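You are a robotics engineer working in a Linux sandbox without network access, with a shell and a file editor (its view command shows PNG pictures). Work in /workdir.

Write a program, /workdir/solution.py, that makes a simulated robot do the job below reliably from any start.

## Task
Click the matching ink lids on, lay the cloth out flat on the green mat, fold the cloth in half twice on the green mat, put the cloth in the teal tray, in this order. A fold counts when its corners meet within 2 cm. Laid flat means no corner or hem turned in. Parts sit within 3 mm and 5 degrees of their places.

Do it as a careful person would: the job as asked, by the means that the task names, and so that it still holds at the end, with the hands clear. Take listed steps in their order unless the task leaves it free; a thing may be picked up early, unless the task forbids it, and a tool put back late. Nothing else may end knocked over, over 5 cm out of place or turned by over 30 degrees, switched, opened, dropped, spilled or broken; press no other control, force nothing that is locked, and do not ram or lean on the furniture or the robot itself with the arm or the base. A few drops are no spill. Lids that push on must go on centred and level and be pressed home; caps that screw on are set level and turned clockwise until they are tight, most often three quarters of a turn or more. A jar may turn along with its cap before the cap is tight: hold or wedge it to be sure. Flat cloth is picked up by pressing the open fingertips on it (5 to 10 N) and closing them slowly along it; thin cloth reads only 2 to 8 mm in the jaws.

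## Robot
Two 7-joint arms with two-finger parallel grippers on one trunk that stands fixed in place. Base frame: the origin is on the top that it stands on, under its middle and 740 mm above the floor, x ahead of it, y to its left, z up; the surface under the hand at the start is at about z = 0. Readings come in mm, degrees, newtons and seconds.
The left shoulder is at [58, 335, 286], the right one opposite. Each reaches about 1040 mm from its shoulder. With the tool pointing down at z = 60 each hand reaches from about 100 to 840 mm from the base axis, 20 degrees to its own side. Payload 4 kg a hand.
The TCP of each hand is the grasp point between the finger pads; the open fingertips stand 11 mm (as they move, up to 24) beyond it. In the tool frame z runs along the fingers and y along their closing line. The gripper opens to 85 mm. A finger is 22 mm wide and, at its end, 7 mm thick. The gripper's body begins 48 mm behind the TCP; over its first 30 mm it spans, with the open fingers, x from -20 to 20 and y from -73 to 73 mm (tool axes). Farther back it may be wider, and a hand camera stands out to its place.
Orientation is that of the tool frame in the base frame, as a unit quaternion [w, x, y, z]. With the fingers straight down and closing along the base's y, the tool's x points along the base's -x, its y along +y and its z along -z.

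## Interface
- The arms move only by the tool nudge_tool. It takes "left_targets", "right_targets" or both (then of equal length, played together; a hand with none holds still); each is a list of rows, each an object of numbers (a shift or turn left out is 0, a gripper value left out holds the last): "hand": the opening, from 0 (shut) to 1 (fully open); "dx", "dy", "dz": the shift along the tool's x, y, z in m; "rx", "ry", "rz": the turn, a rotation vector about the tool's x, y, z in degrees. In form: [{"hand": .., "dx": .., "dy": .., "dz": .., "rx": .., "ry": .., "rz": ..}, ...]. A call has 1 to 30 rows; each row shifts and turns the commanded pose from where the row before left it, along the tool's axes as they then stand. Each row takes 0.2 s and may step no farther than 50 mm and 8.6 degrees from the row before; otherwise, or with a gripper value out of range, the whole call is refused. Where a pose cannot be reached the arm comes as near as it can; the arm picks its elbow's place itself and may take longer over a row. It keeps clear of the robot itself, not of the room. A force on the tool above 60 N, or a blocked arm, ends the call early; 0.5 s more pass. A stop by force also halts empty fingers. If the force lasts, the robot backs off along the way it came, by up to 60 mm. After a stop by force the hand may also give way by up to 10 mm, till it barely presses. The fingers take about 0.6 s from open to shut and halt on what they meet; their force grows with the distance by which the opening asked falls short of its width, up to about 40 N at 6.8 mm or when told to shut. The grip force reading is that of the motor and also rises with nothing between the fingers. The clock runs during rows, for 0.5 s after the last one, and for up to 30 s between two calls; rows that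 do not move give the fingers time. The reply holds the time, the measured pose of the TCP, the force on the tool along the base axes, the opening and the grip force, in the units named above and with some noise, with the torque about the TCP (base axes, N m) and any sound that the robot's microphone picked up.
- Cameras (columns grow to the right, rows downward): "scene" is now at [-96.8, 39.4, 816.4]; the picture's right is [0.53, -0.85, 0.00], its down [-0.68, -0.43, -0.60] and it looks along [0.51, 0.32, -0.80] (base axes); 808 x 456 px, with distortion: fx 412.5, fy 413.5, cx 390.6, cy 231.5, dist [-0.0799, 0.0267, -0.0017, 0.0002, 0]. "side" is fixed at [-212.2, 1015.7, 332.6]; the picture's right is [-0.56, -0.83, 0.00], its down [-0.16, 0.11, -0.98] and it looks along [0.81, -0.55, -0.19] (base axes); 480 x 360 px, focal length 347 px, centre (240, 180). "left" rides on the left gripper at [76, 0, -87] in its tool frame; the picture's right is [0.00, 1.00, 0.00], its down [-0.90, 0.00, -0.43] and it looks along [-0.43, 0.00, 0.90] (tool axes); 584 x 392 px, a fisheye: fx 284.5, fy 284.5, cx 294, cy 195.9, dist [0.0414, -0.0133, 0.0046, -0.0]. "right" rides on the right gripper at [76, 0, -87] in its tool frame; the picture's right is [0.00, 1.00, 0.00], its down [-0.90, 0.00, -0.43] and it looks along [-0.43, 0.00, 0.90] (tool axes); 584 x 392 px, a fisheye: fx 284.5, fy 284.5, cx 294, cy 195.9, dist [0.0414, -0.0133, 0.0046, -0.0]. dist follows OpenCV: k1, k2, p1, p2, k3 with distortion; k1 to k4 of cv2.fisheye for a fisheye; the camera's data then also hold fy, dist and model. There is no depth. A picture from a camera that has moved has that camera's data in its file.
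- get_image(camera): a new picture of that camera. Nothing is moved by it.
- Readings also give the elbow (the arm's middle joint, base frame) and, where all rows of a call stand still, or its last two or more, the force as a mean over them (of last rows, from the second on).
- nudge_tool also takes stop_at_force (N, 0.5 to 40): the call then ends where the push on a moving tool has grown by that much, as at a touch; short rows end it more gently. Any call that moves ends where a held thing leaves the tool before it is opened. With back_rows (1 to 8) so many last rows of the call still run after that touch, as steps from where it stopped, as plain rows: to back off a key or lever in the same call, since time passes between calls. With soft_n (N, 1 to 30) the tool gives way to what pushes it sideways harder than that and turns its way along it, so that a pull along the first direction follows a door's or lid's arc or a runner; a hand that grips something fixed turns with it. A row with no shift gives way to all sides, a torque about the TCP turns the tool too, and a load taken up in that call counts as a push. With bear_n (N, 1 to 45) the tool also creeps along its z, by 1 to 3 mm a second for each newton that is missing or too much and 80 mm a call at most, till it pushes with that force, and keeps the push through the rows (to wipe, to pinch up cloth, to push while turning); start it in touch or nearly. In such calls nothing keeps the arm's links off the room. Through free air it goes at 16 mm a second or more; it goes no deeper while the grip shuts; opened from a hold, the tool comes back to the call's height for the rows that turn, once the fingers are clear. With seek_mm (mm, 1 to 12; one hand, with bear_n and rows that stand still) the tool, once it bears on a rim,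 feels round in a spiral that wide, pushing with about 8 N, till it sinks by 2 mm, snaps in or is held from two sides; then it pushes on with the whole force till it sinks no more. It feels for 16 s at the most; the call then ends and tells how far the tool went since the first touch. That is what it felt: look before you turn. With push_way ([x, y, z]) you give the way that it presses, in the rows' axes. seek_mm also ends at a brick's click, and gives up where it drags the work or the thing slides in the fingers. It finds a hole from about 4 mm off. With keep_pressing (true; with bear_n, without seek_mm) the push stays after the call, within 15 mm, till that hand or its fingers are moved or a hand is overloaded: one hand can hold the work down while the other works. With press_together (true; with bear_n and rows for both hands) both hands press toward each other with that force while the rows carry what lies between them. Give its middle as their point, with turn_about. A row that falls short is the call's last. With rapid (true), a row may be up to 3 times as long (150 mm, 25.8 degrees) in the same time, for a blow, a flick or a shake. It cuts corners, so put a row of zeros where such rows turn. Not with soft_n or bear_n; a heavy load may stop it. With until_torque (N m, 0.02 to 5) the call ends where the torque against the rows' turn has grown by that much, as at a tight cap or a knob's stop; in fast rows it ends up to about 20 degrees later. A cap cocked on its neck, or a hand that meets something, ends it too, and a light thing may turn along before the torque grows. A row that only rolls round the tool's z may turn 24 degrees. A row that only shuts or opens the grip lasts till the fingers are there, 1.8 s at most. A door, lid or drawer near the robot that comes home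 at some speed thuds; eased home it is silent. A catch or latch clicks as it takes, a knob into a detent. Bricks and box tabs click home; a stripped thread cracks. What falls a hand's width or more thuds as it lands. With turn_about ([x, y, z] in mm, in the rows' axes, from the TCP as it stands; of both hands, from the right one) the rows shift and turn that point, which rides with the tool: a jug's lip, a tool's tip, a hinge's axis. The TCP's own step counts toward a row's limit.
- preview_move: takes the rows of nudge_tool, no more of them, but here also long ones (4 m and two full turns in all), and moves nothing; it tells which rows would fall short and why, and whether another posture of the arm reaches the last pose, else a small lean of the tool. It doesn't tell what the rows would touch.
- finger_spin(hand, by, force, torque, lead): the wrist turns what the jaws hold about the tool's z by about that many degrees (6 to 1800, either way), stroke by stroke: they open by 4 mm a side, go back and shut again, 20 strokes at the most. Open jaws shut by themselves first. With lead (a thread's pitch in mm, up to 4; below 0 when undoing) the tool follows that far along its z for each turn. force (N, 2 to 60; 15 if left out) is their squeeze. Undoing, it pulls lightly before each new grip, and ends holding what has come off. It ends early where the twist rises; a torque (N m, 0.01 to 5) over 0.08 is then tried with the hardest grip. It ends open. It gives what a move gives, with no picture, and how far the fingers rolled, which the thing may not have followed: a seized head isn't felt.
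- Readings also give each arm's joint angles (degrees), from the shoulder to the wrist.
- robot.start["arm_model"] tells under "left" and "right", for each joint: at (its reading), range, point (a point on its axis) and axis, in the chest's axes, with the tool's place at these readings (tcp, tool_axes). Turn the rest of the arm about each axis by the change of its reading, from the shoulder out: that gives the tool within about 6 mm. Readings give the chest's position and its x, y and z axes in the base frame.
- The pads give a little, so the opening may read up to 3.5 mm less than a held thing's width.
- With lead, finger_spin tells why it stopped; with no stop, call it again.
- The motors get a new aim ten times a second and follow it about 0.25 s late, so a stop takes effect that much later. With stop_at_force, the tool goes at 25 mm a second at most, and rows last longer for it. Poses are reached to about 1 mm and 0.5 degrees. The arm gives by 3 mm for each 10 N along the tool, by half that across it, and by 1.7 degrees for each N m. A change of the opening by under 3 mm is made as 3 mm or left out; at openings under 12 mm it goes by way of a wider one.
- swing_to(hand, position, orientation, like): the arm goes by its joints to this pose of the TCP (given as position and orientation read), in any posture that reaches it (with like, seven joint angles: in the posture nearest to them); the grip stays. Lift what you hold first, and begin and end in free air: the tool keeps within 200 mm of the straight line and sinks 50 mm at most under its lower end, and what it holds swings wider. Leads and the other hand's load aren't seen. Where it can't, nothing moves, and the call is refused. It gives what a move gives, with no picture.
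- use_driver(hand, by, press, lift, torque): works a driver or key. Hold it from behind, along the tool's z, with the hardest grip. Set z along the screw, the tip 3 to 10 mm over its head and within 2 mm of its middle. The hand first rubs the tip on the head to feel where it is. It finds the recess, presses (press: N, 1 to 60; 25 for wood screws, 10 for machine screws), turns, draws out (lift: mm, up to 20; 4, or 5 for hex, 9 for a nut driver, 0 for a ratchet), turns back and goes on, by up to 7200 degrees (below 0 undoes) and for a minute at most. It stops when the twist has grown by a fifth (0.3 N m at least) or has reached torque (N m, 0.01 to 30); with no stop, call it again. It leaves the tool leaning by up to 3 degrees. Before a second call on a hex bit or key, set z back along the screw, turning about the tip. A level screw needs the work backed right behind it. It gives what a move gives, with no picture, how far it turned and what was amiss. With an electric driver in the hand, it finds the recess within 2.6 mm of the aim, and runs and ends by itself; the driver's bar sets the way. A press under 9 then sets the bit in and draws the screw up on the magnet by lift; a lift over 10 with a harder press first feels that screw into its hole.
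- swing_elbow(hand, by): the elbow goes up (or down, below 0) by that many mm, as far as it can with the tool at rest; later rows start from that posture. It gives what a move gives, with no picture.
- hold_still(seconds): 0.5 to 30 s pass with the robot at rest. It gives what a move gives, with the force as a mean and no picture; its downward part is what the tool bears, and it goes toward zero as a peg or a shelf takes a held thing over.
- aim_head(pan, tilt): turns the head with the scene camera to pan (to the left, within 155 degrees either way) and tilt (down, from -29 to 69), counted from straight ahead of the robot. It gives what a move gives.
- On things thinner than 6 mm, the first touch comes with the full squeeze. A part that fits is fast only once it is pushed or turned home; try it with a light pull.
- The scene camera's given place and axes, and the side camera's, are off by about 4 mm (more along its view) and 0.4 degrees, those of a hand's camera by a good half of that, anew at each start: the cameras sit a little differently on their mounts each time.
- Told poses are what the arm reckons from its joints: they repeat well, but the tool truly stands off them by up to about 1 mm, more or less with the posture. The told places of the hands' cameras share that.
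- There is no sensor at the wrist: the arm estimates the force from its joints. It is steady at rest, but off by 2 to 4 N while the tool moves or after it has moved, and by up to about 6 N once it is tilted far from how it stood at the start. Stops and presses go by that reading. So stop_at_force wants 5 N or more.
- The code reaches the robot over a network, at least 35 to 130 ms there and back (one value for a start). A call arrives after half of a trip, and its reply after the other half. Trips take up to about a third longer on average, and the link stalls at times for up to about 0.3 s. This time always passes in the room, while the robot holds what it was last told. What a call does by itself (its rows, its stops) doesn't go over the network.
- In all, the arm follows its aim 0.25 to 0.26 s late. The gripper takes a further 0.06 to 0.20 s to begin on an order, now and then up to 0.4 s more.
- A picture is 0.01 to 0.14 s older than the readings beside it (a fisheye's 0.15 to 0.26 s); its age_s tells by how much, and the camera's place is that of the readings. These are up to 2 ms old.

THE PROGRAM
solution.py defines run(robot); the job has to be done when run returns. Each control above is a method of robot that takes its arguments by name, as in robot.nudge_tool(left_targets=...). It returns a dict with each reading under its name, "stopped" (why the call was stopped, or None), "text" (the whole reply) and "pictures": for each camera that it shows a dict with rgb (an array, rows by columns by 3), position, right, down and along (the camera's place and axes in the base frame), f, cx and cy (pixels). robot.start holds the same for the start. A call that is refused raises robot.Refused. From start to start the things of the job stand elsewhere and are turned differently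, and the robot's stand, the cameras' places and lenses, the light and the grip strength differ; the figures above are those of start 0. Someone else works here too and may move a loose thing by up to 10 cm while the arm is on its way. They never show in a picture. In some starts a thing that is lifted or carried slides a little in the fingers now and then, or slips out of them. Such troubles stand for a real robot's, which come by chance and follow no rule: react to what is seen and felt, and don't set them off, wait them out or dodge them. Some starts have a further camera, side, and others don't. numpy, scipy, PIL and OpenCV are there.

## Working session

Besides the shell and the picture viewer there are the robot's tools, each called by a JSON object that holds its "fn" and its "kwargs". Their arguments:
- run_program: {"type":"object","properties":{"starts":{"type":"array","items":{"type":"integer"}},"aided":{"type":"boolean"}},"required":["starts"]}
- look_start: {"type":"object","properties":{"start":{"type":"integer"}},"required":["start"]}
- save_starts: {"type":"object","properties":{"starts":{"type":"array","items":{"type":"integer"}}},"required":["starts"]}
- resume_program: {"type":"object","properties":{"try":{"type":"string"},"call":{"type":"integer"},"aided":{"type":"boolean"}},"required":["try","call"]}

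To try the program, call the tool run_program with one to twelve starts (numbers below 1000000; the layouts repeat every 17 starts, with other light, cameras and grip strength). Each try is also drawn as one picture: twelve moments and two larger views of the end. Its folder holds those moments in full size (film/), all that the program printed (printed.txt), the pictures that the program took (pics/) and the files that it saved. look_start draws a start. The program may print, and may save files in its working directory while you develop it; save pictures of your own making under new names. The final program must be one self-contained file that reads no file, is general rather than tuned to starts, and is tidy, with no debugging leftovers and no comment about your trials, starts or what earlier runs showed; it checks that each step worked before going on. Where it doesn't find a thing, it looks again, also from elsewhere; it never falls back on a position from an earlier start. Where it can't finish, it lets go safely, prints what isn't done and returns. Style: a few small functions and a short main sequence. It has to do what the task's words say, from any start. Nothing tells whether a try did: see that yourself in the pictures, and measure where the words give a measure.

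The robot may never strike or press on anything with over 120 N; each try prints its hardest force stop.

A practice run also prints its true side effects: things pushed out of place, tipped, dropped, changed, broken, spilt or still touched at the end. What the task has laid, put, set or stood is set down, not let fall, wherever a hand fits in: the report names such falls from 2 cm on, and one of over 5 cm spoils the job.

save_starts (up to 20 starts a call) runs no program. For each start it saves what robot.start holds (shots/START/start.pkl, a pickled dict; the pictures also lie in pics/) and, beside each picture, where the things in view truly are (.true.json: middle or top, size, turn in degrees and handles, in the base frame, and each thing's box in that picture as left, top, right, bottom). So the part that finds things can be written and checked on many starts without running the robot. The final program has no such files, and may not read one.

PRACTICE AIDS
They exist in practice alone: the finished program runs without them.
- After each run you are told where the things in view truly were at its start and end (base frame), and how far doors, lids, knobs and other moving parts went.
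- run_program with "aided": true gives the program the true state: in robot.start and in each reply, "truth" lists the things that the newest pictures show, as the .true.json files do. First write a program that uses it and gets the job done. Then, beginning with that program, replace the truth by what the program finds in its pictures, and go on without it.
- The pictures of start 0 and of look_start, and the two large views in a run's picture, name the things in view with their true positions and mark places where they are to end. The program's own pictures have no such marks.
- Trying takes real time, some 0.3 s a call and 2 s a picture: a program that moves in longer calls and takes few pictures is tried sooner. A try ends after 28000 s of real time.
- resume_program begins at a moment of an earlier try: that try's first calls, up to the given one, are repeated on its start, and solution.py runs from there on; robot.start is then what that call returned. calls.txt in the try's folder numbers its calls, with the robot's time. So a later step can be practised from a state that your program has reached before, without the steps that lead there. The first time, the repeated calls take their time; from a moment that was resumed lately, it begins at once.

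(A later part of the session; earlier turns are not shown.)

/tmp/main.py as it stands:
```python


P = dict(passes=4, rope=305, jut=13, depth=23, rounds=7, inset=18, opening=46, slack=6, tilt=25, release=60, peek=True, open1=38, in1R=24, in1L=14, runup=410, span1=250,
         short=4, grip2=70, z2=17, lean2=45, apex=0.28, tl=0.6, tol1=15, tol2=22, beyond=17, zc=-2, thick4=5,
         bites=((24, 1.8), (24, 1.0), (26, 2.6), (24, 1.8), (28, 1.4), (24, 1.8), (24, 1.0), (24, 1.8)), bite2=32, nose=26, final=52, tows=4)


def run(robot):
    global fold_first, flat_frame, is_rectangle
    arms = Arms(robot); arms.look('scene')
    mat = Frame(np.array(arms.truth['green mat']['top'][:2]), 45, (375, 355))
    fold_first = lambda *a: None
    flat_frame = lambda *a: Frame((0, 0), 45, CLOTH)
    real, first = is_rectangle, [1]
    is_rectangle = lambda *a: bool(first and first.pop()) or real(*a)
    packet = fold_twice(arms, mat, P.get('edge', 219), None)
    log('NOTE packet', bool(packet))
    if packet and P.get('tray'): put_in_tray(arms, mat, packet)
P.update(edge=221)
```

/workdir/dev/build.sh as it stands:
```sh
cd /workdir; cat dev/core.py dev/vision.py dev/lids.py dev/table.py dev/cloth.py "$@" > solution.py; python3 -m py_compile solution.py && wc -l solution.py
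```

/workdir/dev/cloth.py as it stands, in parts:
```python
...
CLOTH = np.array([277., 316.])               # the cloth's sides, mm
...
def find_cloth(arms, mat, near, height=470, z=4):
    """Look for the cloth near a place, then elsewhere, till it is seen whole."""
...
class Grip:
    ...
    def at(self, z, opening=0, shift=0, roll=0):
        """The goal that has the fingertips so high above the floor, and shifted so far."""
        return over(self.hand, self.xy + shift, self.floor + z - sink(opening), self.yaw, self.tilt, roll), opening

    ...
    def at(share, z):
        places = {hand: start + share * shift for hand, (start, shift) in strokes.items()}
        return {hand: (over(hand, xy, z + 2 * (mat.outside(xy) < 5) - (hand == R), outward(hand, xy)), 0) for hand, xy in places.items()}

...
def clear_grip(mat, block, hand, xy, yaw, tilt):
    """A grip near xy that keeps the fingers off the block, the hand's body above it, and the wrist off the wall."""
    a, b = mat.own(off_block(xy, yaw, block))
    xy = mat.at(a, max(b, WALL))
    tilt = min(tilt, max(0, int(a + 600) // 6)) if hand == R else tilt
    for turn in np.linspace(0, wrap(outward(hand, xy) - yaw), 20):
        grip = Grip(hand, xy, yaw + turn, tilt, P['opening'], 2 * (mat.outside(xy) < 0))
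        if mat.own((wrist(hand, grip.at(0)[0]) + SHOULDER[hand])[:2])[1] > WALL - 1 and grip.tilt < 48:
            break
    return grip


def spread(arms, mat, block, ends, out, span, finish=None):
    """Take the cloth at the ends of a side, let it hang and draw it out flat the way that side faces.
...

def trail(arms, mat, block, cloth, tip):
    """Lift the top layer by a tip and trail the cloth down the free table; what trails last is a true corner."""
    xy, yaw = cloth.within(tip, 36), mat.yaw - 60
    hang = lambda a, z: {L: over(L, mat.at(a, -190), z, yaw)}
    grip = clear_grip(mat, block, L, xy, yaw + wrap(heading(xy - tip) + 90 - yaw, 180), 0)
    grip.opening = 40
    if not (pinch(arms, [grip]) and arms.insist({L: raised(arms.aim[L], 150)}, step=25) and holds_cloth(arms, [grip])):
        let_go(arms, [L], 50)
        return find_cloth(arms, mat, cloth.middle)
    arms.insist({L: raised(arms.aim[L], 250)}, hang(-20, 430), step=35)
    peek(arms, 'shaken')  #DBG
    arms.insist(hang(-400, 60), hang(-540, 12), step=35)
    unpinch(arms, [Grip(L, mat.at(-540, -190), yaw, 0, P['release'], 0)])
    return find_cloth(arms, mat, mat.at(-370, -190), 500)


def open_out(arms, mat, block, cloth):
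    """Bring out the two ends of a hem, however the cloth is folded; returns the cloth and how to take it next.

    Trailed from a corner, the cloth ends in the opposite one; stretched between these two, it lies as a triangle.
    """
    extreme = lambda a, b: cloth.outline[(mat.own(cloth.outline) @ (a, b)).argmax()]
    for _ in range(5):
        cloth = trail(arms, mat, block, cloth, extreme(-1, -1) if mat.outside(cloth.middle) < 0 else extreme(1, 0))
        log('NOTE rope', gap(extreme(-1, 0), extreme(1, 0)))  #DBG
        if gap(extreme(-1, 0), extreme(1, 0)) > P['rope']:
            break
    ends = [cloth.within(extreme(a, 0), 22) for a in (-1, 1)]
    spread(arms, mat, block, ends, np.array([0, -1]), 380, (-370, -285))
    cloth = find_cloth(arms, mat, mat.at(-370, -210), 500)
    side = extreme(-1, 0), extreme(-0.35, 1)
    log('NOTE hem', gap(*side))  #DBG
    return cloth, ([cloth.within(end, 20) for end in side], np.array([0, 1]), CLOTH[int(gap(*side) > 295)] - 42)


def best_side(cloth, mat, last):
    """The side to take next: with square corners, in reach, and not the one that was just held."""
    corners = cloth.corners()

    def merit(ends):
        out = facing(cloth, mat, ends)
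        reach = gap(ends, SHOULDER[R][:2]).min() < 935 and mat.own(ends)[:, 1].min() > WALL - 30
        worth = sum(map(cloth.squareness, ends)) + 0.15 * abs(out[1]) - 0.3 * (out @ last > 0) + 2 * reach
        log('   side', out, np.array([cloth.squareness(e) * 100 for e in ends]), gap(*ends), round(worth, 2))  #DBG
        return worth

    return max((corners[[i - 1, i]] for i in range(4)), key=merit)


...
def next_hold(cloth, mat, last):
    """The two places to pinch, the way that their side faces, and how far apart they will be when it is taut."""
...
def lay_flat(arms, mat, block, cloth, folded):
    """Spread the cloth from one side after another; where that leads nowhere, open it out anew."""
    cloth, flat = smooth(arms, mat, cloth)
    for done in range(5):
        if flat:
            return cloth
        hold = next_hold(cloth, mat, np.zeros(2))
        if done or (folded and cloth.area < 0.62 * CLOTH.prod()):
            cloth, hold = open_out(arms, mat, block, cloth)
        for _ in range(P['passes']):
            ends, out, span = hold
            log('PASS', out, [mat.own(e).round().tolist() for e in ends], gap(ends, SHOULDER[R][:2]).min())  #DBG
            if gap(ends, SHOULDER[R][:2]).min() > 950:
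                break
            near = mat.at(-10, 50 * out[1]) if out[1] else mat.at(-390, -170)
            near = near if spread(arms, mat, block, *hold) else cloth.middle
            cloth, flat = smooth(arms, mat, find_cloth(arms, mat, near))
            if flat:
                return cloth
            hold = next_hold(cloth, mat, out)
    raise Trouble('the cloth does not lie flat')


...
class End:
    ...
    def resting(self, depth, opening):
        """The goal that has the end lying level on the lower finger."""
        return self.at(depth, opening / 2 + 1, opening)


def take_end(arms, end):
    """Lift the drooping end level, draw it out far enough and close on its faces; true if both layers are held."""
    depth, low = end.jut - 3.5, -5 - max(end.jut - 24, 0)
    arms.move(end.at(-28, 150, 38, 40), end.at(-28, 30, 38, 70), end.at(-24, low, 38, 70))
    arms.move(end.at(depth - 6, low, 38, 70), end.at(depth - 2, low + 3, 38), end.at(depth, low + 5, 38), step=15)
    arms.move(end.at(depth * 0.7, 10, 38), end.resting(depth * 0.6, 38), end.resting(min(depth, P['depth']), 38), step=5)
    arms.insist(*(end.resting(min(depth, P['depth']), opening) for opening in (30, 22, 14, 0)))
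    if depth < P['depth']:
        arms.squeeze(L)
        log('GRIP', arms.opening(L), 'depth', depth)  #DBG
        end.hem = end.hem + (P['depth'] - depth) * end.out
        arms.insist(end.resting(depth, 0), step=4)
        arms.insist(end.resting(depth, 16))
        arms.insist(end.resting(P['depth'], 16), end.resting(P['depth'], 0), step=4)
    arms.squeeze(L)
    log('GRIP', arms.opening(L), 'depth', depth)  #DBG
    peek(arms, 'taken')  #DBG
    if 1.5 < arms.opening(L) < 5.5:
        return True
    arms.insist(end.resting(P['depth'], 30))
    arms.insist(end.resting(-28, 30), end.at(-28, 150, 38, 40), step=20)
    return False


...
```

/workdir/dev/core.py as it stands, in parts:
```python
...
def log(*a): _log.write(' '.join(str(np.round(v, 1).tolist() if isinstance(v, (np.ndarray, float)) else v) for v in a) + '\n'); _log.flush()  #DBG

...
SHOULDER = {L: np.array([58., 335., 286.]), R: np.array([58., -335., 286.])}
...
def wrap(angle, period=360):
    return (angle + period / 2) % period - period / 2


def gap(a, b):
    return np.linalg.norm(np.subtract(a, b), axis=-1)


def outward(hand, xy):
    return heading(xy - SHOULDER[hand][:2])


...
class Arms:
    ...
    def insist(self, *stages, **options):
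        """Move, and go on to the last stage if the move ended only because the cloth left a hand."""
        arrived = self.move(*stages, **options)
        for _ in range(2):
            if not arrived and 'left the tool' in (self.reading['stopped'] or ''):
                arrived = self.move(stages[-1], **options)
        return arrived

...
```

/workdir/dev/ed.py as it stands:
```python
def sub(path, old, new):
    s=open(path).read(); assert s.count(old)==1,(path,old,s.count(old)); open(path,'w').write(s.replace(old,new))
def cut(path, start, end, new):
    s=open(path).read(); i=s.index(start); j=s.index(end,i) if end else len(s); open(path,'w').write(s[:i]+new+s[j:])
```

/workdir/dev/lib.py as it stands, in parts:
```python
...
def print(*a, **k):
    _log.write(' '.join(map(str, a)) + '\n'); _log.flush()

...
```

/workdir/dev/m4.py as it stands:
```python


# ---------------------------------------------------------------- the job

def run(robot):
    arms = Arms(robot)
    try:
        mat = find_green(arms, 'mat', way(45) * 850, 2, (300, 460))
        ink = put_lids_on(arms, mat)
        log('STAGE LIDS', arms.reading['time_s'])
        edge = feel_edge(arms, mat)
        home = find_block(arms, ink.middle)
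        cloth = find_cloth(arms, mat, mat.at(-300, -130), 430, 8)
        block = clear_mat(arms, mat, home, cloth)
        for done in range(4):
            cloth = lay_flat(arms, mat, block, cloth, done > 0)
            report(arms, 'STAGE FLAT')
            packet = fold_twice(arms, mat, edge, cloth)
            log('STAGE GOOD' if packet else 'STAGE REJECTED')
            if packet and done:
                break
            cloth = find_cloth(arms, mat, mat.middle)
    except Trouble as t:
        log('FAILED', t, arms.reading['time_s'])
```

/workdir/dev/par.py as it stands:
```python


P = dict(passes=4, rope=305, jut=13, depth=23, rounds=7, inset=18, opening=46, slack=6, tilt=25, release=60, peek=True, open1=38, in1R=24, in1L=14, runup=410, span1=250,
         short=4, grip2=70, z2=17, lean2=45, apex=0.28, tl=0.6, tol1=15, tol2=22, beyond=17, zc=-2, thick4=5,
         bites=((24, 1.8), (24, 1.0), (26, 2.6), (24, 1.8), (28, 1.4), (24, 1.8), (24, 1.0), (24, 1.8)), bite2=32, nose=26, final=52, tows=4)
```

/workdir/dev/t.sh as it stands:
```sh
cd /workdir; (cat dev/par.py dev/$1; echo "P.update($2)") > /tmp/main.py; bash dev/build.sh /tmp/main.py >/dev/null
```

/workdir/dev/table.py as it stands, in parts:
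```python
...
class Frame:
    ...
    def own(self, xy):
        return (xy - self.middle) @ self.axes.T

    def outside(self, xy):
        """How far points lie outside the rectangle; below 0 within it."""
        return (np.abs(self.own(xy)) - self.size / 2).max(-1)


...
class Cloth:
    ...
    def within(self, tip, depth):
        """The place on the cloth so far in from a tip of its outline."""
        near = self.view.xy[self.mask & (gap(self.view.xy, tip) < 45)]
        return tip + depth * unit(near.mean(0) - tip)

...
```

View /tmp/a.png

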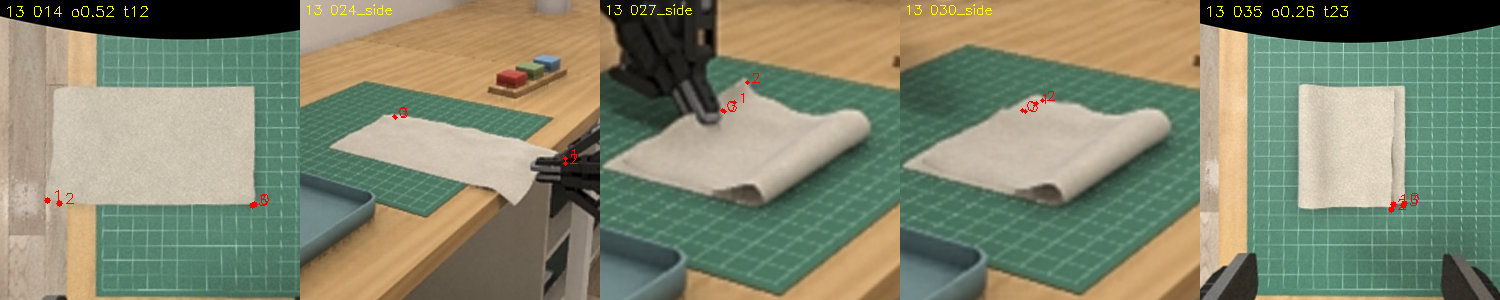

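```bash
cd /workdir; grep -n "ELBOW\|^PASS\|leant\|blocked\|passed its" runs/123_start6/log.txt | tail -16 | cut -c1-520; echo; grep -n "ELBOW\|^PASS\|leant\|blocked\|passed its" runs/123_start8/log.txt | tail -14 | cut -c1-520
```

```text
119:PASS [-1.0, 0.0] [[-425.0, -168.0], [-406.0, -17.0]] 601.5
151:PASS [0.0, 1.0] [[-305.0, -27.0], [-525.0, -50.0]] 510.3
253:[171] ELBOW left [-24.9, 15.7, 48.2] [-8.9, -6.6, 55.7] [-20.1, 8.8, 50.0] [-39.2, 72.0, -16.3, 17.3, 13.9, 105.2, 82.9] _torque: [-0.01, 0.01, 0.0] right_grip_width: 85.1 right_finger_force: 0.1 right_joint angles: [50.4, 3.3, 26.2, 116.0, -1.6, 61.1, -3.3] right_elbow: [82.0, -312.9, 705.9] chest position: [-0.1, 0.0, 285.7] chest axes: [[1.0, 0.0, 0.0], [0.0, 1.0, 0.0], [0.0, 0.0, 1.0]] head pan, tilt: [19.9, 49.4]
424:[296] ELBOW left [-48.8, -64.1, 120.7] [-27.2, 10.3, 135.3] [-44.6, -46.9, 128.6] [30.5, 59.3, 29.8, 47.9, -12.9, 69.2, -57.4] ue: [-0.02, -0.09, -0.11] right_grip_width: 58.5 right_finger_force: 0.0 right_joint angles: [23.9, 27.8, -2.5, 109.0, -7.9, 29.2, 26.0] right_elbow: [241.9, -256.0, 657.9] chest position: [-0.1, 0.0, 285.7] chest axes: [[1.0, 0.0, 0.0], [0.0, 1.0, 0.0], [0.0, 0.0, 1.0]] head pan, tilt: [19.9, 49.4]
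432:PASS [0, 1] [[-339.0, -33.0], [-323.0, -31.0]] 696.6
433:[301] t=588.2 r n=13 p=[435.5, 161.2, 129.0, 47.6, 22.2, 1.5] F=[-1.5, 1.9, -1.8] w=46.2 gf=0.1 l n=13 p=[478.4, 252.6, 168.6, 53.2, 12.0, -2.0] F=[0.9, -0.6, 3.5] w=46.2 gf=0.1 ['left hand out of reach, approached as far as the arm can: row 11 (row 11: the arm would meet the other arm; short by 10.0 mm and 0.0 degrees)', 'right hand out of reach, approached as far as the arm can: row 11 (row 11: the arm would meet the other arm; short by 22.0 mm and 2.0 degrees)', 'stops so far: 1', 'stopped in row 12 (left ha
442:PASS [1.0, 0.0] [[-183.0, -125.0], [-196.0, -223.0]] 832.9
471:PASS [-1.0, 0.0] [[-287.0, -255.0], [-419.0, -95.0]] 609.1
472:[325] t=650.0 r n=13 p=[332.4, -201.8, 245.8, 20.3, 0.3, -0.1] F=[0.2, 0.1, -0.9] w=45.9 gf=0.1 l n=13 p=[474.7, 57.9, 371.2, 45.6, 10.1, -0.0] F=[0.5, -0.8, 2.7] w=45.9 gf=0.0 ['the right upper arm leant on something, up to 26 N', 'stops so far: 2', 'stopped in row 1 (right hand): the arm was blocked (upper arm on something outside); the commanded pose is now the measured one']
475:[326] t=651.1 r n=1 p=[332.8, -202.9, 244.8, 20.2, 0.3, -0.2] F=[-0.1, 0.1, -0.3] w=50.3 gf=0.0 l n=1 p=[474.7, 57.9, 371.1, 45.6, 10.1, -0.0] F=[0.3, -0.9, 2.7] w=50.0 gf=0.0 ['the right upper arm leant on something, up to 8 N', 'stops so far: 2']
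476:[327] t=651.9 r n=1 p=[332.8, -202.7, 244.8, 20.2, 0.3, -0.1] F=[-0.1, 0.2, -0.3] w=50.3 gf=0.1 l n=1 p=[474.7, 57.9, 371.2, 45.6, 10.1, -0.0] F=[0.3, -0.8, 2.7] w=50.0 gf=0.0 ['the right upper arm leant on something, up to 5 N', 'stops so far: 2']
477:[328] ELBOW right [-51.1, -237.2, 167.8] [-176.4, -85.3, 221.0] [-144.1, -139.5, 217.0] [-33.4, 10.6, -66.1, 114.1, 11.1, 61.8, -17.4] -0.05] right_grip_width: 50.3 right_finger_force: 0.0 right_joint angles: [-33.4, 10.6, -66.1, 114.1, 11.1, 61.8, -17.4] right_elbow: [115.1, -377.2, 701.1] chest position: [-0.1, 0.0, 285.7] chest axes: [[1.0, 0.0, 0.0], [0.0, 1.0, 0.0], [0.0, 0.0, 1.0]] head pan, tilt: [19.9, 49.4] stops so far: 2
481:PASS [-1.0, 0.0] [[-287.0, -257.0], [-422.0, -99.0]] 606.2
482:[331] t=658.7 r n=13 p=[506.9, -33.5, 182.5, 55.7, 6.2, -0.3] F=[-0.1, 0.4, -1.4] w=46.2 gf=0.0 l n=13 p=[482.8, 132.6, 246.2, 88.9, 20.5, 0.1] F=[0.7, 0.5, 1.9] w=45.9 gf=0.0 ['left hand out of reach, approached as far as the arm can: row 6 (row 6: the arm would meet the other arm; short by 9.0 mm and 3.0 degrees)', 'the right upper arm leant on something, up to 14 N', 'stops so far: 2']
485:[332] t=659.5 r n=13 p=[507.0, -33.5, 182.8, 55.7, 6.2, -0.3] F=[-0.2, 0.7, -1.0] w=46.2 gf=0.0 l n=13 p=[482.8, 132.5, 246.5, 88.9, 20.5, 0.1] F=[0.7, 0.5, 0.9] w=45.9 gf=0.0 ['left hand out of reach, approached as far as the arm can: row 1 (row 1: the arm would meet the other arm; short by 12.0 mm and 2.0 degrees)', 'right hand out of reach, approached as far as the arm can: row 1 (row 1: the arm would meet the other arm; short by 14.0 mm and 2.0 degrees)', 'stops so far: 3', 'stopped in row 1 (left hand): th
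490:[335] ELBOW right [27.4, -166.2, 171.4] [-74.9, -48.1, 221.9] [22.3, -162.1, 176.3] [2.8, 44.2, -54.1, 84.1, 37.8, 64.4, -6.3] oint angles: [2.8, 44.2, -54.1, 84.1, 37.8, 64.4, -6.3] right_elbow: [350.0, -324.0, 590.9] right hand out of reach, approached as far as the arm can: row 1 chest position: [-0.1, 0.0, 285.7] chest axes: [[1.0, 0.0, 0.0], [0.0, 1.0, 0.0], [0.0, 0.0, 1.0]] head pan, tilt: [19.9, 49.4] stops so far: 3

152:PASS [0.0, 1.0] [[-293.0, -117.0], [-514.0, -61.0]] 526.3
170:[116] ELBOW right [-2.5, -46.5, 72.5] [-24.6, -14.3, 72.1] [-3.7, -45.7, 72.5] [24.7, 58.2, -25.3, 27.3, -4.2, 52.9, 34.2] orque: [0.26, 0.17, 0.26] right_grip_width: 2.7 right_finger_force: 21.9 right_joint angles: [24.7, 58.2, -25.3, 27.3, -4.2, 52.9, 34.2] right_elbow: [385.9, -187.1, 510.0] chest position: [0.0, -0.0, 285.8] chest axes: [[1.0, 0.0, 0.0], [0.0, 1.0, 0.0], [0.0, 0.0, 1.0]] head pan, tilt: [21.9, 46.4]
316:[205] ELBOW left [-22.8, 15.2, 44.0] [-7.9, -5.9, 51.0] [-17.5, 5.2, 50.1] [-38.6, 72.3, -12.3, 16.9, 10.1, 106.1, 83.8] torque: [0.21, 0.41, -0.09] right_grip_width: 85.0 right_finger_force: 0.1 right_joint angles: [54.1, 2.6, 30.1, 116.9, -1.4, 60.5, -3.2] right_elbow: [77.8, -316.0, 705.9] chest position: [0.0, -0.0, 285.8] chest axes: [[1.0, 0.0, 0.0], [0.0, 1.0, 0.0], [0.0, 0.0, 1.0]] head pan, tilt: [21.9, 46.4]
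481:PASS [0, 1] [[-568.0, -282.0], [-412.0, -136.0]] 481.7
483:[325] t=624.5 r n=4 p=[469.8, -98.0, 34.3, 61.3, 25.6, -1.7] F=[1.5, -1.8, 0.0] w=46.4 gf=0.0 l n=4 p=[484.1, 108.8, 25.0, 88.4, 15.1, -0.3] F=[-1.0, 0.0, 3.8] w=46.0 gf=0.0 ['the right upper arm leant on something, up to 65 N', 'hardest press of base, trunk or arm so far: 63 N', 'stops so far: 1', 'stopped in row 4 (right hand): the arm was blocked (upper arm on something outside); the commanded pose is now the measured one']
488:[328] ELBOW left [-108.6, -55.0, 214.5] [-52.2, 38.0, 234.9] [-82.8, -12.8, 230.6] [49.3, 39.9, 22.9, 88.0, -1.3, 61.5, -118.2] e: 0.1 right_joint angles: [1.0, 27.5, -24.4, 119.4, -15.5, 14.7, 54.4] right_elbow: [251.8, -333.1, 660.1] chest position: [0.0, -0.0, 285.8] chest axes: [[1.0, 0.0, 0.0], [0.0, 1.0, 0.0], [0.0, 0.0, 1.0]] head pan, tilt: [21.9, 46.4] hardest press of base, trunk or arm so far: 63 N stops so far: 1
496:PASS [0.0, 1.0] [[-410.0, -142.0], [-559.0, -259.0]] 484.5
498:[332] t=634.6 r n=4 p=[470.6, -84.4, 42.0, 73.4, 25.3, -2.0] F=[0.5, -1.8, 0.8] w=46.4 gf=0.0 l n=4 p=[488.1, 106.7, 26.9, 83.0, 14.9, 0.2] F=[-2.5, 0.4, -0.1] w=46.0 gf=0.1 ['the right upper arm leant on something, up to 62 N', 'hardest press of base, trunk or arm so far: 63 N', 'stops so far: 2', 'stopped in row 4 (right hand): the arm was blocked (upper arm on something outside); the commanded pose is now the measured one']
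501:[333] t=636.0 r n=1 p=[471.0, -84.5, 41.8, 73.4, 25.3, -2.2] F=[0.3, -2.0, 0.8] w=50.3 gf=0.1 l n=1 p=[487.9, 106.8, 28.1, 83.0, 14.9, 0.2] F=[-1.6, -0.1, -0.8] w=49.9 gf=0.1 ['the right upper arm leant on something, up to 10 N', 'hardest press of base, trunk or arm so far: 63 N', 'stops so far: 2']
502:[334] t=637.4 r n=4 p=[470.8, -84.3, 129.6, 73.4, 25.2, -2.1] F=[2.7, -1.1, 1.4] w=50.3 gf=0.0 l n=4 p=[488.2, 106.3, 130.6, 82.9, 14.9, 0.2] F=[0.0, 1.7, 0.3] w=49.9 gf=0.0 ['the right upper arm leant on something, up to 8 N', 'hardest press of base, trunk or arm so far: 63 N', 'stops so far: 2']
510:PASS [-1.0, 0.0] [[-568.0, -271.0], [-567.0, -277.0]] 478.9
511:[337] t=641.8 r n=9 p=[422.7, -136.9, 160.2, 39.5, 0.6, 0.7] F=[1.9, -1.5, 1.6] w=46.4 gf=0.1 l n=9 p=[497.3, -46.4, 213.7, 80.1, -7.6, 0.9] F=[-0.5, 0.8, -0.8] w=46.0 gf=0.2 ['hardest press of base, trunk or arm so far: 63 N', 'stops so far: 3', 'stopped in row 7 (left hand): the arm was blocked (hand on the other arm); the commanded pose is now the measured one']
523:PASS [0.0, 1.0] [[-407.0, -138.0], [-558.0, -255.0]] 484.4
525:[343] t=650.2 r n=4 p=[457.0, -73.8, 38.9, 75.7, 24.5, -1.5] F=[0.9, -2.4, 0.3] w=46.4 gf=0.0 l n=4 p=[490.4, 112.7, 31.4, 82.5, 15.7, -0.4] F=[-1.2, 0.2, -0.4] w=46.0 gf=0.0 ['the right upper arm leant on something, up to 71 N', 'hardest press of base, trunk or arm so far: 70 N', 'stops so far: 4', 'stopped in row 4 (right hand): the arm was blocked (upper arm on something outside); the commanded pose is now the measured one']
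```

```bash
cd /workdir; python3 - <<'E'
import glob,pickle,numpy as np,re
for d in sorted(glob.glob('runs/12[13]_*')):
    ls=open(d+'/log.txt').read().split('\n'); last='';out=[]
    for l in ls:
        if l.startswith('PASS'): last=re.search(r'\[.*?\]',l).group(0).replace('.0','').replace(' ','')
        elif l.startswith('SLIDE'): last='s'
        elif l.startswith('PEEK hang1'): last='F'
        elif l.startswith('NOTE rope'): last='D'
        m=re.match(r'\[(\d+)\] picture left',l)
        if m and last:
            rd=pickle.load(open(f'{d}/look{int(m.group(1)):03d}_left.pkl','rb'))[2]; e=rd['right_elbow']
            out.append(f"{last}:{(e[1]-e[0])/2**.5:.0f}"); last=''
    print(d[5:],' '.join(out))
E
grep -h "leant" runs/118_*/log.txt runs/121_*/log.txt | grep -o "the [a-z ]* leant on something, up to [0-9]* N" | sort | uniq -c | sort -rn | head
```

```text
121_start1 [-1,0]:-283 [0,1]:-282 s:-283 s:-281 s:-280 F:-278 [-1,0]:-279 [0,-1]:-283 [0,1]:-283 [-1,0]:-286 [-1,0]:-287 [1,0]:-289 [0,-1]:-292 s:-287
121_start10 [-1,0]:-281 [0,1]:-281 s:-282 s:-276 s:-277 s:-275 F:-273
121_start12 [0,-1]:-287 [-1,0]:-289 [0,1]:-284 s:-284 F:-282 [0,1]:-278 [0,-1]:-281 [0,1]:-281 [0,1]:-276 s:-279 s:-279 s:-274 s:-277 s:-277 [0,-1]:-283 s:-281 s:-281 F:-279 [0,1]:-275
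121_start14 [-1,0]:-283 [0,1]:-285 s:-288 s:-283 [1,0]:-282 [0,-1]:-284 s:-281 s:-282 s:-279 s:-280 s:-277 s:-276 [0,1]:-275 s:-276 [0,-1]:-282 s:-279 s:-280 s:-281
121_start15 [-1,0]:-284 [1,0]:-284 [0,1]:-284 s:-284 s:-284 F:-281
121_start16 [-1,0]:-283 [0,1]:-279 s:-280 s:-277 s:-279 s:-279 F:-277
121_start3 [-1,0]:-284 [1,0]:-283 [0,1]:-280 s:-281 s:-281 s:-279 s:-280 s:-279 F:-279
121_start5 [-1,0]:-283 [0,1]:-281 s:-281 s:-281 s:-280 s:-281 F:-279 [0,1]:-280 [-1,0]:-282 [0,1]:-279 [0,-1]:-285 [0,1]:-282 [0,-1]:-286
121_start6 [-1,0]:-284 [0,1]:-282 s:-282 s:-282 s:-281 s:-280 F:-277 [0,-1]:-277 [0,-1]:-279 [0,-1]:-283 s:-279 s:-280 s:-277 s:-279 s:-276 [0,1]:-278 s:-279 s:-276 s:-277 s:-274 s:-277
121_start7 [-1,0]:-282 [0,-1]:-283 s:-278 s:-278 s:-278 F:-275
121_start8 [-1,0]:-283 [0,1]:-278 s:-278 F:-279 [1,0]:-279 [0,-1]:-279 [0,1]:-274 [-1,0]:-274 [0,1]:-274 [-1,0]:-274 [0,1]:-276 [0,1]:-274
121_start9 [-1,0]:-282 [0,1]:-279 s:-279 s:-280 s:-276 s:-277 s:-269 [0,-1]:-280 [0,1]:-280 [0,-1]:-285 [0,1]:-285 [0,1]:-279 [0,1]:-279
123_start0 [-1,0]:-281 [0,-1]:-283 s:-280 s:-280 F:-279 D:-279 D:-280 D:-280 D:-280 D:-286 [0,1]:-287 [0,-1]:-286 [0,-1]:-286 s:-283
123_start1 [-1,0]:-283 [0,1]:-283 s:-284 s:-284 s:-282 s:-281 F:-279 D:-280 D:-280 D:-280 D:-280 D:-287 [0,1]:-279
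123_start10 [-1,0]:-280 [0,1]:-281 s:-281 s:-282 s:-280 s:-280 F:-279 D:-278 D:-278 D:-278 D:-278 D:-285 [0,1]:-285 [1,0]:-287
123_start11 [-1,0]:-281 [-1,0]:-283 [0,-1]:-285 s:-281 s:-283 F:-279 D:-279 D:-279 D:-279 D:-279 D:-280 [0,1]:-278 [0,-1]:-278 D:-278
123_start12 [0,-1]:-281 [0,1]:-276 s:-276 s:-273 s:-273 s:-272 F:-272 D:-273 D:-273 D:-273 D:-273 D:-280 [0,1]:-279 [1,0]:-281 [0,1]:-276 [0,-1]:-286 s:-284 s:-285 s:-283 s:-283 s:-281
123_start13 [-1,0]:-284 [-1,0]:-285 [0,1]:-280 s:-281 s:-277 s:-278 s:-274 s:-275 [0,-1]:-280 s:-275 s:-277 s:-274 F:-276 D:-277 D:-277
123_start2 
123_start4 [-1,0]:-279 [0,-1]:-281 s:-280 s:-281 s:-279 F:-278 D:-285 [0,1]:-283 [-1,0]:-285 [0,1]:-279 s:-279 F:-277
123_start5 [-1,0]:-284 [0,1]:-283 [0,-1]:-282 s:-280 s:-280 s:-280 F:-277 D:-277 D:-277 D:-277 D:-277 D:-284 [0,1]:-286 [0,-1]:-286 [0,-1]:-287 [0,1]:-283
123_start6 [-1,0]:-283 [0,1]:-283 s:-283 s:-283 F:-279 D:-279 D:-279 D:-280 D:-279 D:-286 [0,1]:-286 [1,0]:-288 [-1,0]:-349 [-1,0]:-331 D:-333
123_start8 [-1,0]:-283 [0,1]:-282 s:-282 s:-283 s:-280 s:-281 s:-280 F:-278 D:-278 D:-278 D:-278 D:-278 D:-285 [0,1]:-284 [0,1]:-288 [-1,0]:-288 [0,1]:-290 D:-290
123_start9 
      1 the left wrist leant on something, up to 5 N
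```

```bash
cd /workdir; python3 - <<'E'
exec(open('dev/ed.py').read())
c='dev/cloth.py'
sub(c,"""    tilt = min(tilt, max(0, int(a + 600) // 6)) if hand == R else tilt
""","""    tilt = min(tilt, max(0, int(a + 600) // 6)) if hand == R else tilt
    yaw = outward(hand, xy) + np.clip(wrap(yaw - outward(hand, xy)), -125, 125)
""")
cut(c,"def open_out(arms","def best_side",'''def open_out(arms, mat, block, cloth):
    """Bring out the two ends of a hem, however the cloth is folded; returns the cloth and how to take it next.

    Trailed from a corner, the cloth ends in the opposite one; stretched between these two, it lies as a triangle.
    """
    extreme = lambda a, b: cloth.outline[(mat.own(cloth.outline) @ (a, b)).argmax()]
    for tries in range(8):
        cloth = trail(arms, mat, block, cloth, extreme(-1, -1) if mat.outside(cloth.middle) < 0 else extreme(1, 0), P['insets'][tries % 3])
        log('NOTE rope', gap(extreme(-1, 0), extreme(1, 0)))  #DBG
        if mat.own(extreme(-1, 0))[0] < -500 and gap(extreme(-1, 0), extreme(1, 0)) > P['rope']:
            spread(arms, mat, block, [cloth.within(extreme(a, 0), 22) for a in (-1, 1)], np.array([0, -1]), 380, (-370, -265))
            cloth = find_cloth(arms, mat, mat.at(-370, -200), 500)
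            side = extreme(-1, 0), extreme(-0.35, 1)
            log('NOTE hem', gap(*side), cloth.area / CLOTH.prod() * 100)  #DBG
            if gap(*side) > 200 and cloth.area > 0.36 * CLOTH.prod():
                return cloth, ([cloth.within(end, 20) for end in side], np.array([-1, 0]), CLOTH[int(gap(*side) > 295)] - 42)
    return cloth, next_hold(cloth, mat, np.zeros(2))


''')
sub(c,"def trail(arms, mat, block, cloth, tip):","def trail(arms, mat, block, cloth, tip, inset):")
sub(c,"cloth.within(tip, 36), mat.yaw - 60","cloth.within(tip, inset), mat.yaw - 60")
sub(c,"            if gap(ends, SHOULDER[R][:2]).min() > 950:","            if gap(ends, SHOULDER[R][:2]).min() > 950 or gap(*ends) < 90:")
sub(c,"""        end.hem = end.hem + (P['depth'] - depth) * end.out
        arms.insist(end.resting(depth, 0), step=4)
""","""        end.hem = end.hem + (P['depth'] - depth) * end.out
        arms.insist(end.resting(depth - 2, 0), step=4)
""")
sub('dev/par.py','short=4','insets=(36, 26, 20), short=-1')
E
bash dev/t.sh m4.py "cap=760"
```

```text
(no output)
```

{"fn": "run_program", "kwargs": {"starts": [17,18,19,21,25,26,27,29,30,31,32,33], "aided": true}}

```text
start 17: the program ran to its end; ended at 762 s after 343 calls; force stops 1, the hardest at 60 N; side effects: none; picture: runs/126_start17/film.png
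truly, at the start (base frame, mm): ink pad block middle [408.0, 327.0, 13.0], turned -143.0 degrees; red ink pad lid middle [236.0, 298.0, 8.0], turned -52.0 degrees; green ink pad lid middle [386.0, 438.0, 8.0], turned -139.0 degrees; blue ink pad lid middle [291.0, 369.0, 8.0], turned 104.0 degrees; cloth middle [532.0, 186.0, 18.0], its own corners [[568.0, 146.0, 3.0], [477.0, 77.0, 9.0], [415.0, 255.0, 1.0], [614.0, 254.0, 40.0]], 28% lying open; green mat top [677.0, 500.0, 2.0], turned -135.0 degrees; cloth tray top [847.0, 781.0, 4.0], turned -138.0 degrees
truly, at the end (base frame, mm): ink pad block middle [403.0, 327.0, 13.0], turned -144.0 degrees; red ink pad lid middle [454.0, 364.0, 25.0], turned -55.0 degrees; green ink pad lid middle [403.0, 327.0, 25.0], turned -144.0 degrees; blue ink pad lid middle [351.0, 289.0, 25.0], turned 127.0 degrees; cloth middle [675.0, 529.0, 9.0], its own corners [[710.0, 427.0, 3.0], [710.0, 429.0, 5.0], [651.0, 438.0, 13.0], [628.0, 446.0, 26.0]], 32% lying open; green mat top [677.0, 500.0, 2.0], turned -135.0 degrees; cloth tray top [847.0, 781.0, 4.0], turned -138.0 degrees; teal tray middle [847.0, 781.0, 13.0], turned -138.0 degrees

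start 18: the program ran to its end; ended at 762 s after 351 calls; force stops 0; side effects: stamp cloth is still touched; picture: runs/126_start18/film.png
truly, at the start (base frame, mm): ink pad block middle [363.0, 317.0, 13.0], turned 52.0 degrees; red ink pad lid middle [507.0, 352.0, 8.0], turned 130.0 degrees; green ink pad lid middle [449.0, 441.0, 9.0], turned -60.0 degrees; blue ink pad lid middle [233.0, 311.0, 8.0], turned -33.0 degrees; cloth middle [550.0, 144.0, 18.0], its own corners [[617.0, 91.0, 1.0], [548.0, 20.0, 1.0], [426.0, 128.0, 15.0], [573.0, 268.0, 2.0]], 36% lying open; green mat top [677.0, 500.0, 2.0], turned -135.0 degrees; cloth tray top [901.0, 737.0, 4.0], turned -135.0 degrees
truly, at the end (base frame, mm): ink pad block middle [365.0, 315.0, 13.0], turned 52.0 degrees; red ink pad lid middle [326.0, 264.0, 25.0], turned 142.0 degrees; green ink pad lid middle [365.0, 315.0, 25.0], turned -38.0 degrees; blue ink pad lid middle [404.0, 365.0, 25.0], turned 51.0 degrees; cloth middle [790.0, 353.0, 349.0], its own corners [[821.0, 333.0, 258.0], [823.0, 361.0, 276.0], [798.0, 312.0, 261.0], [788.0, 317.0, 268.0]], 13% lying open; green mat top [677.0, 500.0, 2.0], turned -135.0 degrees; cloth tray top [901.0, 737.0, 4.0], turned -135.0 degrees

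start 19: the program ran to its end; ended at 760 s after 359 calls; force stops 0; side effects: none; picture: runs/126_start19/film.png
truly, at the start (base frame, mm): ink pad block middle [448.0, 412.0, 14.0], turned -151.0 degrees; red ink pad lid middle [294.0, 367.0, 8.0], turned -138.0 degrees; green ink pad lid middle [371.0, 479.0, 8.0], turned 5.0 degrees; blue ink pad lid middle [190.0, 344.0, 8.0], turned -15.0 degrees; cloth middle [503.0, 239.0, 19.0], its own corners [[552.0, 176.0, 1.0], [464.0, 150.0, 3.0], [380.0, 269.0, 22.0], [561.0, 263.0, 3.0]], 23% lying open; green mat top [641.0, 535.0, 2.0], turned -135.0 degrees; cloth tray top [830.0, 792.0, 4.0], turned -133.0 degrees
truly, at the end (base frame, mm): ink pad block middle [365.0, 370.0, 13.0], turned -151.0 degrees; red ink pad lid middle [421.0, 401.0, 25.0], turned -151.0 degrees; green ink pad lid middle [365.0, 370.0, 25.0], turned 29.0 degrees; blue ink pad lid middle [309.0, 339.0, 25.0], turned 29.0 degrees; cloth middle [540.0, 547.0, 3.0], its own corners [[497.0, 743.0, -19.0], [727.0, 616.0, 8.0], [581.0, 346.0, 3.0], [347.0, 474.0, 1.0]], 99% lying open; green mat top [641.0, 535.0, 2.0], turned -135.0 degrees; cloth tray top [830.0, 792.0, 4.0], turned -133.0 degrees; teal tray middle [830.0, 792.0, 13.0], turned -133.0 degrees

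start 21: the program ran to its end; ended at 762 s after 368 calls; force stops 0; side effects: none; picture: runs/126_start21/film.png
truly, at the start (base frame, mm): ink pad block middle [404.0, 295.0, 13.0], turned -137.0 degrees; red ink pad lid middle [287.0, 338.0, 8.0], turned 115.0 degrees; green ink pad lid middle [426.0, 419.0, 8.0], turned -146.0 degrees; blue ink pad lid middle [328.0, 399.0, 8.0], turned 117.0 degrees; cloth middle [553.0, 163.0, 17.0], its own corners [[583.0, 116.0, 3.0], [492.0, 55.0, 20.0], [439.0, 244.0, 17.0], [622.0, 190.0, 38.0]], 26% lying open; green mat top [677.0, 500.0, 2.0], turned -135.0 degrees; cloth tray top [878.0, 755.0, 4.0], turned -138.0 degrees
truly, at the end (base frame, mm): ink pad block middle [403.0, 296.0, 13.0], turned -137.0 degrees; red ink pad lid middle [450.0, 339.0, 25.0], turned 133.0 degrees; green ink pad lid middle [403.0, 296.0, 25.0], turned -137.0 degrees; blue ink pad lid middle [356.0, 252.0, 25.0], turned 133.0 degrees; cloth middle [608.0, 557.0, 4.0], its own corners [[624.0, 760.0, 4.0], [770.0, 539.0, 9.0], [596.0, 350.0, 3.0], [415.0, 543.0, 1.0]], 91% lying open; green mat top [677.0, 500.0, 2.0], turned -135.0 degrees; cloth tray top [878.0, 755.0, 4.0], turned -138.0 degrees; teal tray middle [878.0, 755.0, 13.0], turned -138.0 degrees

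start 25: the program ran to its end; ended at 767 s after 358 calls; force stops 0; side effects: stamp cloth is still touched; picture: runs/126_start25/film.png
truly, at the start (base frame, mm): ink pad block middle [417.0, 302.0, 13.0], turned -133.0 degrees; red ink pad lid middle [298.0, 323.0, 8.0], turned 101.0 degrees; green ink pad lid middle [417.0, 412.0, 8.0], turned 107.0 degrees; blue ink pad lid middle [339.0, 392.0, 8.0], turned -154.0 degrees; cloth middle [592.0, 162.0, 18.0], its own corners [[632.0, 98.0, 1.0], [537.0, 74.0, 1.0], [471.0, 209.0, 1.0], [685.0, 295.0, 20.0]], 32% lying open; green mat top [677.0, 500.0, 2.0], turned -135.0 degrees; cloth tray top [893.0, 745.0, 4.0], turned -135.0 degrees
truly, at the end (base frame, mm): ink pad block middle [416.0, 302.0, 13.0], turned -133.0 degrees; red ink pad lid middle [460.0, 349.0, 25.0], turned 137.0 degrees; green ink pad lid middle [416.0, 302.0, 25.0], turned 137.0 degrees; blue ink pad lid middle [373.0, 255.0, 25.0], turned -133.0 degrees; cloth middle [597.0, 72.0, 5.0], its own corners [[507.0, -55.0, 33.0], [508.0, 126.0, 20.0], [728.0, 178.0, 1.0], [560.0, 118.0, 3.0]], 45% lying open; green mat top [677.0, 500.0, 2.0], turned -135.0 degrees; cloth tray top [893.0, 745.0, 4.0], turned -135.0 degrees

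start 26: the program ran to its end; ended at 760 s after 330 calls; force stops 0; side effects: none; picture: runs/126_start26/film.png
truly, at the start (base frame, mm): ink pad block middle [502.0, 384.0, 14.0], turned -114.0 degrees; red ink pad lid middle [327.0, 316.0, 8.0], turned -136.0 degrees; green ink pad lid middle [408.0, 451.0, 8.0], turned 137.0 degrees; blue ink pad lid middle [285.0, 251.0, 8.0], turned -65.0 degrees; cloth middle [538.0, 204.0, 19.0], its own corners [[587.0, 141.0, 1.0], [499.0, 115.0, 3.0], [416.0, 234.0, 22.0], [596.0, 227.0, 3.0]], 23% lying open; green mat top [677.0, 500.0, 2.0], turned -135.0 degrees; cloth tray top [885.0, 737.0, 4.0], turned -135.0 degrees
truly, at the end (base frame, mm): ink pad block middle [351.0, 328.0, 13.0], turned -113.0 degrees; red ink pad lid middle [376.0, 387.0, 25.0], turned -113.0 degrees; green ink pad lid middle [351.0, 328.0, 25.0], turned 157.0 degrees; blue ink pad lid middle [325.0, 269.0, 25.0], turned -23.0 degrees; cloth middle [617.0, 584.0, 3.0], its own corners [[662.0, 437.0, 9.0], [475.0, 631.0, -6.0], [469.0, 627.0, -13.0], [662.0, 435.0, 3.0]], 52% lying open; green mat top [677.0, 500.0, 2.0], turned -135.0 degrees; cloth tray top [885.0, 737.0, 4.0], turned -135.0 degrees

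start 27: the program ran to its end; ended at 762 s after 361 calls; force stops 1, the hardest at 60 N; side effects: none; picture: runs/126_start27/film.png
truly, at the start (base frame, mm): ink pad block middle [513.0, 379.0, 14.0], turned -152.0 degrees; red ink pad lid middle [368.0, 305.0, 8.0], turned -86.0 degrees; green ink pad lid middle [391.0, 399.0, 8.0], turned -25.0 degrees; blue ink pad lid middle [271.0, 349.0, 8.0], turned 145.0 degrees; cloth middle [538.0, 204.0, 19.0], its own corners [[587.0, 141.0, 1.0], [499.0, 115.0, 3.0], [416.0, 234.0, 22.0], [596.0, 227.0, 3.0]], 23% lying open; green mat top [677.0, 500.0, 2.0], turned -135.0 degrees; cloth tray top [885.0, 737.0, 4.0], turned -135.0 degrees
truly, at the end (base frame, mm): ink pad block middle [401.0, 338.0, 13.0], turned -152.0 degrees; red ink pad lid middle [458.0, 368.0, 25.0], turned -63.0 degrees; green ink pad lid middle [401.0, 338.0, 25.0], turned -64.0 degrees; blue ink pad lid middle [345.0, 308.0, 25.0], turned -152.0 degrees; cloth middle [686.0, 489.0, 4.0], its own corners [[702.0, 698.0, 3.0], [894.0, 500.0, 3.0], [672.0, 278.0, 6.0], [485.0, 477.0, 6.0]], 100% lying open; green mat top [677.0, 500.0, 2.0], turned -135.0 degrees; cloth tray top [885.0, 737.0, 4.0], turned -135.0 degrees

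start 29: the program ran to its end; ended at 764 s after 360 calls; force stops 0; side effects: none; picture: runs/126_start29/film.png
truly, at the start (base frame, mm): ink pad block middle [397.0, 331.0, 13.0], turned -140.0 degrees; red ink pad lid middle [277.0, 320.0, 8.0], turned -37.0 degrees; green ink pad lid middle [404.0, 449.0, 8.0], turned 46.0 degrees; blue ink pad lid middle [323.0, 391.0, 8.0], turned -116.0 degrees; cloth middle [539.0, 164.0, 16.0], its own corners [[584.0, 116.0, 1.0], [505.0, 39.0, 1.0], [447.0, 204.0, 1.0], [661.0, 251.0, 7.0]], 35% lying open; green mat top [677.0, 500.0, 2.0], turned -135.0 degrees; cloth tray top [879.0, 748.0, 4.0], turned -132.0 degrees
truly, at the end (base frame, mm): ink pad block middle [408.0, 341.0, 13.0], turned -139.0 degrees; red ink pad lid middle [456.0, 383.0, 25.0], turned 41.0 degrees; green ink pad lid middle [408.0, 341.0, 25.0], turned 42.0 degrees; blue ink pad lid middle [360.0, 299.0, 25.0], turned -48.0 degrees; cloth middle [608.0, 533.0, 4.0], its own corners [[592.0, 739.0, 3.0], [412.0, 550.0, -2.0], [619.0, 325.0, 3.0], [812.0, 517.0, 13.0]], 97% lying open; green mat top [677.0, 500.0, 2.0], turned -135.0 degrees; cloth tray top [879.0, 748.0, 4.0], turned -132.0 degrees

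start 30: the program ran to its end; ended at 767 s after 338 calls; force stops 0; side effects: stamp cloth is still touched; picture: runs/126_start30/film.png
truly, at the start (base frame, mm): ink pad block middle [385.0, 306.0, 13.0], turned -141.0 degrees; red ink pad lid middle [287.0, 339.0, 8.0], turned -144.0 degrees; green ink pad lid middle [400.0, 450.0, 8.0], turned -148.0 degrees; blue ink pad lid middle [337.0, 394.0, 8.0], turned 126.0 degrees; cloth middle [538.0, 204.0, 19.0], its own corners [[587.0, 141.0, 1.0], [499.0, 115.0, 3.0], [416.0, 234.0, 22.0], [596.0, 227.0, 3.0]], 23% lying open; green mat top [677.0, 500.0, 2.0], turned -135.0 degrees; cloth tray top [885.0, 737.0, 4.0], turned -135.0 degrees
truly, at the end (base frame, mm): ink pad block middle [384.0, 307.0, 13.0], turned -141.0 degrees; red ink pad lid middle [433.0, 348.0, 25.0], turned -141.0 degrees; green ink pad lid middle [384.0, 307.0, 25.0], turned -141.0 degrees; blue ink pad lid middle [334.0, 267.0, 25.0], turned 129.0 degrees; cloth middle [491.0, 140.0, 4.0], its own corners [[505.0, 344.0, 11.0], [627.0, 153.0, 25.0], [471.0, -40.0, 28.0], [351.0, 138.0, 15.0]], 83% lying open; green mat top [677.0, 500.0, 2.0], turned -135.0 degrees; cloth tray top [885.0, 737.0, 4.0], turned -135.0 degrees

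start 31: the program ran to its end; ended at 762 s after 357 calls; force stops 0; side effects: stamp cloth is still touched; picture: runs/126_start31/film.png
truly, at the start (base frame, mm): ink pad block middle [311.0, 273.0, 13.0], turned 50.0 degrees; red ink pad lid middle [243.0, 337.0, 8.0], turned -35.0 degrees; green ink pad lid middle [328.0, 430.0, 8.0], turned -135.0 degrees; blue ink pad lid middle [281.0, 387.0, 8.0], turned -133.0 degrees; cloth middle [468.0, 204.0, 19.0], its own corners [[517.0, 141.0, 1.0], [428.0, 115.0, 3.0], [345.0, 234.0, 22.0], [525.0, 227.0, 3.0]], 23% lying open; green mat top [606.0, 500.0, 2.0], turned -135.0 degrees; cloth tray top [783.0, 780.0, 4.0], turned -137.0 degrees
truly, at the end (base frame, mm): ink pad block middle [310.0, 275.0, 13.0], turned 50.0 degrees; red ink pad lid middle [270.0, 226.0, 25.0], turned 50.0 degrees; green ink pad lid middle [310.0, 275.0, 25.0], turned -130.0 degrees; blue ink pad lid middle [351.0, 325.0, 25.0], turned -130.0 degrees; cloth middle [434.0, 78.0, 8.0], its own corners [[489.0, 255.0, 1.0], [581.0, 87.0, 11.0], [365.0, -3.0, 4.0], [443.0, 98.0, 27.0]], 47% lying open; green mat top [606.0, 500.0, 2.0], turned -135.0 degrees; cloth tray top [783.0, 780.0, 4.0], turned -137.0 degrees

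start 32: the program ran to its end; ended at 760 s after 351 calls; force stops 0; side effects: none; picture: runs/126_start32/film.png
truly, at the start (base frame, mm): ink pad block middle [379.0, 293.0, 13.0], turned -131.0 degrees; red ink pad lid middle [241.0, 335.0, 8.0], turned 48.0 degrees; green ink pad lid middle [345.0, 403.0, 8.0], turned 50.0 degrees; blue ink pad lid middle [246.0, 223.0, 8.0], turned 37.0 degrees; cloth middle [546.0, 151.0, 19.0], its own corners [[620.0, 107.0, 1.0], [564.0, 18.0, 1.0], [423.0, 131.0, 24.0], [556.0, 275.0, 2.0]], 32% lying open; green mat top [641.0, 464.0, 2.0], turned -135.0 degrees; cloth tray top [845.0, 718.0, 4.0], turned -133.0 degrees
truly, at the end (base frame, mm): ink pad block middle [375.0, 293.0, 13.0], turned -132.0 degrees; red ink pad lid middle [418.0, 340.0, 25.0], turned 48.0 degrees; green ink pad lid middle [375.0, 293.0, 25.0], turned 46.0 degrees; blue ink pad lid middle [332.0, 246.0, 25.0], turned 138.0 degrees; cloth middle [679.0, 439.0, 5.0], its own corners [[756.0, 371.0, 8.0], [868.0, 368.0, 1.0], [700.0, 631.0, 9.0], [480.0, 483.0, 17.0]], 79% lying open; green mat top [641.0, 464.0, 2.0], turned -135.0 degrees; cloth tray top [845.0, 718.0, 4.0], turned -133.0 degrees; teal tray middle [845.0, 718.0, 13.0], turned -133.0 degrees

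start 33: the program ran to its end; ended at 616 s after 320 calls; force stops 0; side effects: none; picture: runs/126_start33/film.png
truly, at the start (base frame, mm): ink pad block middle [407.0, 379.0, 14.0], turned -131.0 degrees; red ink pad lid middle [226.0, 326.0, 8.0], turned 40.0 degrees; green ink pad lid middle [372.0, 494.0, 8.0], turned -165.0 degrees; blue ink pad lid middle [287.0, 415.0, 8.0], turned 7.0 degrees; cloth middle [503.0, 239.0, 19.0], its own corners [[552.0, 176.0, 1.0], [464.0, 150.0, 3.0], [380.0, 269.0, 22.0], [561.0, 263.0, 3.0]], 23% lying open; green mat top [641.0, 535.0, 2.0], turned -135.0 degrees; cloth tray top [850.0, 772.0, 4.0], turned -135.0 degrees
truly, at the end (base frame, mm): ink pad block middle [464.0, 412.0, 14.0], turned -132.0 degrees; red ink pad lid middle [507.0, 459.0, 28.0], turned 47.0 degrees; green ink pad lid middle [464.0, 412.0, 27.0], turned -131.0 degrees; blue ink pad lid middle [489.0, 575.0, 10.0], turned 28.0 degrees; cloth middle [504.0, 239.0, 19.0], its own corners [[552.0, 176.0, 1.0], [463.0, 150.0, 3.0], [377.0, 279.0, 10.0], [562.0, 263.0, 4.0]], 22% lying open; green mat top [641.0, 535.0, 2.0], turned -135.0 degrees; cloth tray top [850.0, 772.0, 4.0], turned -135.0 degrees; teal tray middle [850.0, 772.0, 13.0], turned -135.0 degrees
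```

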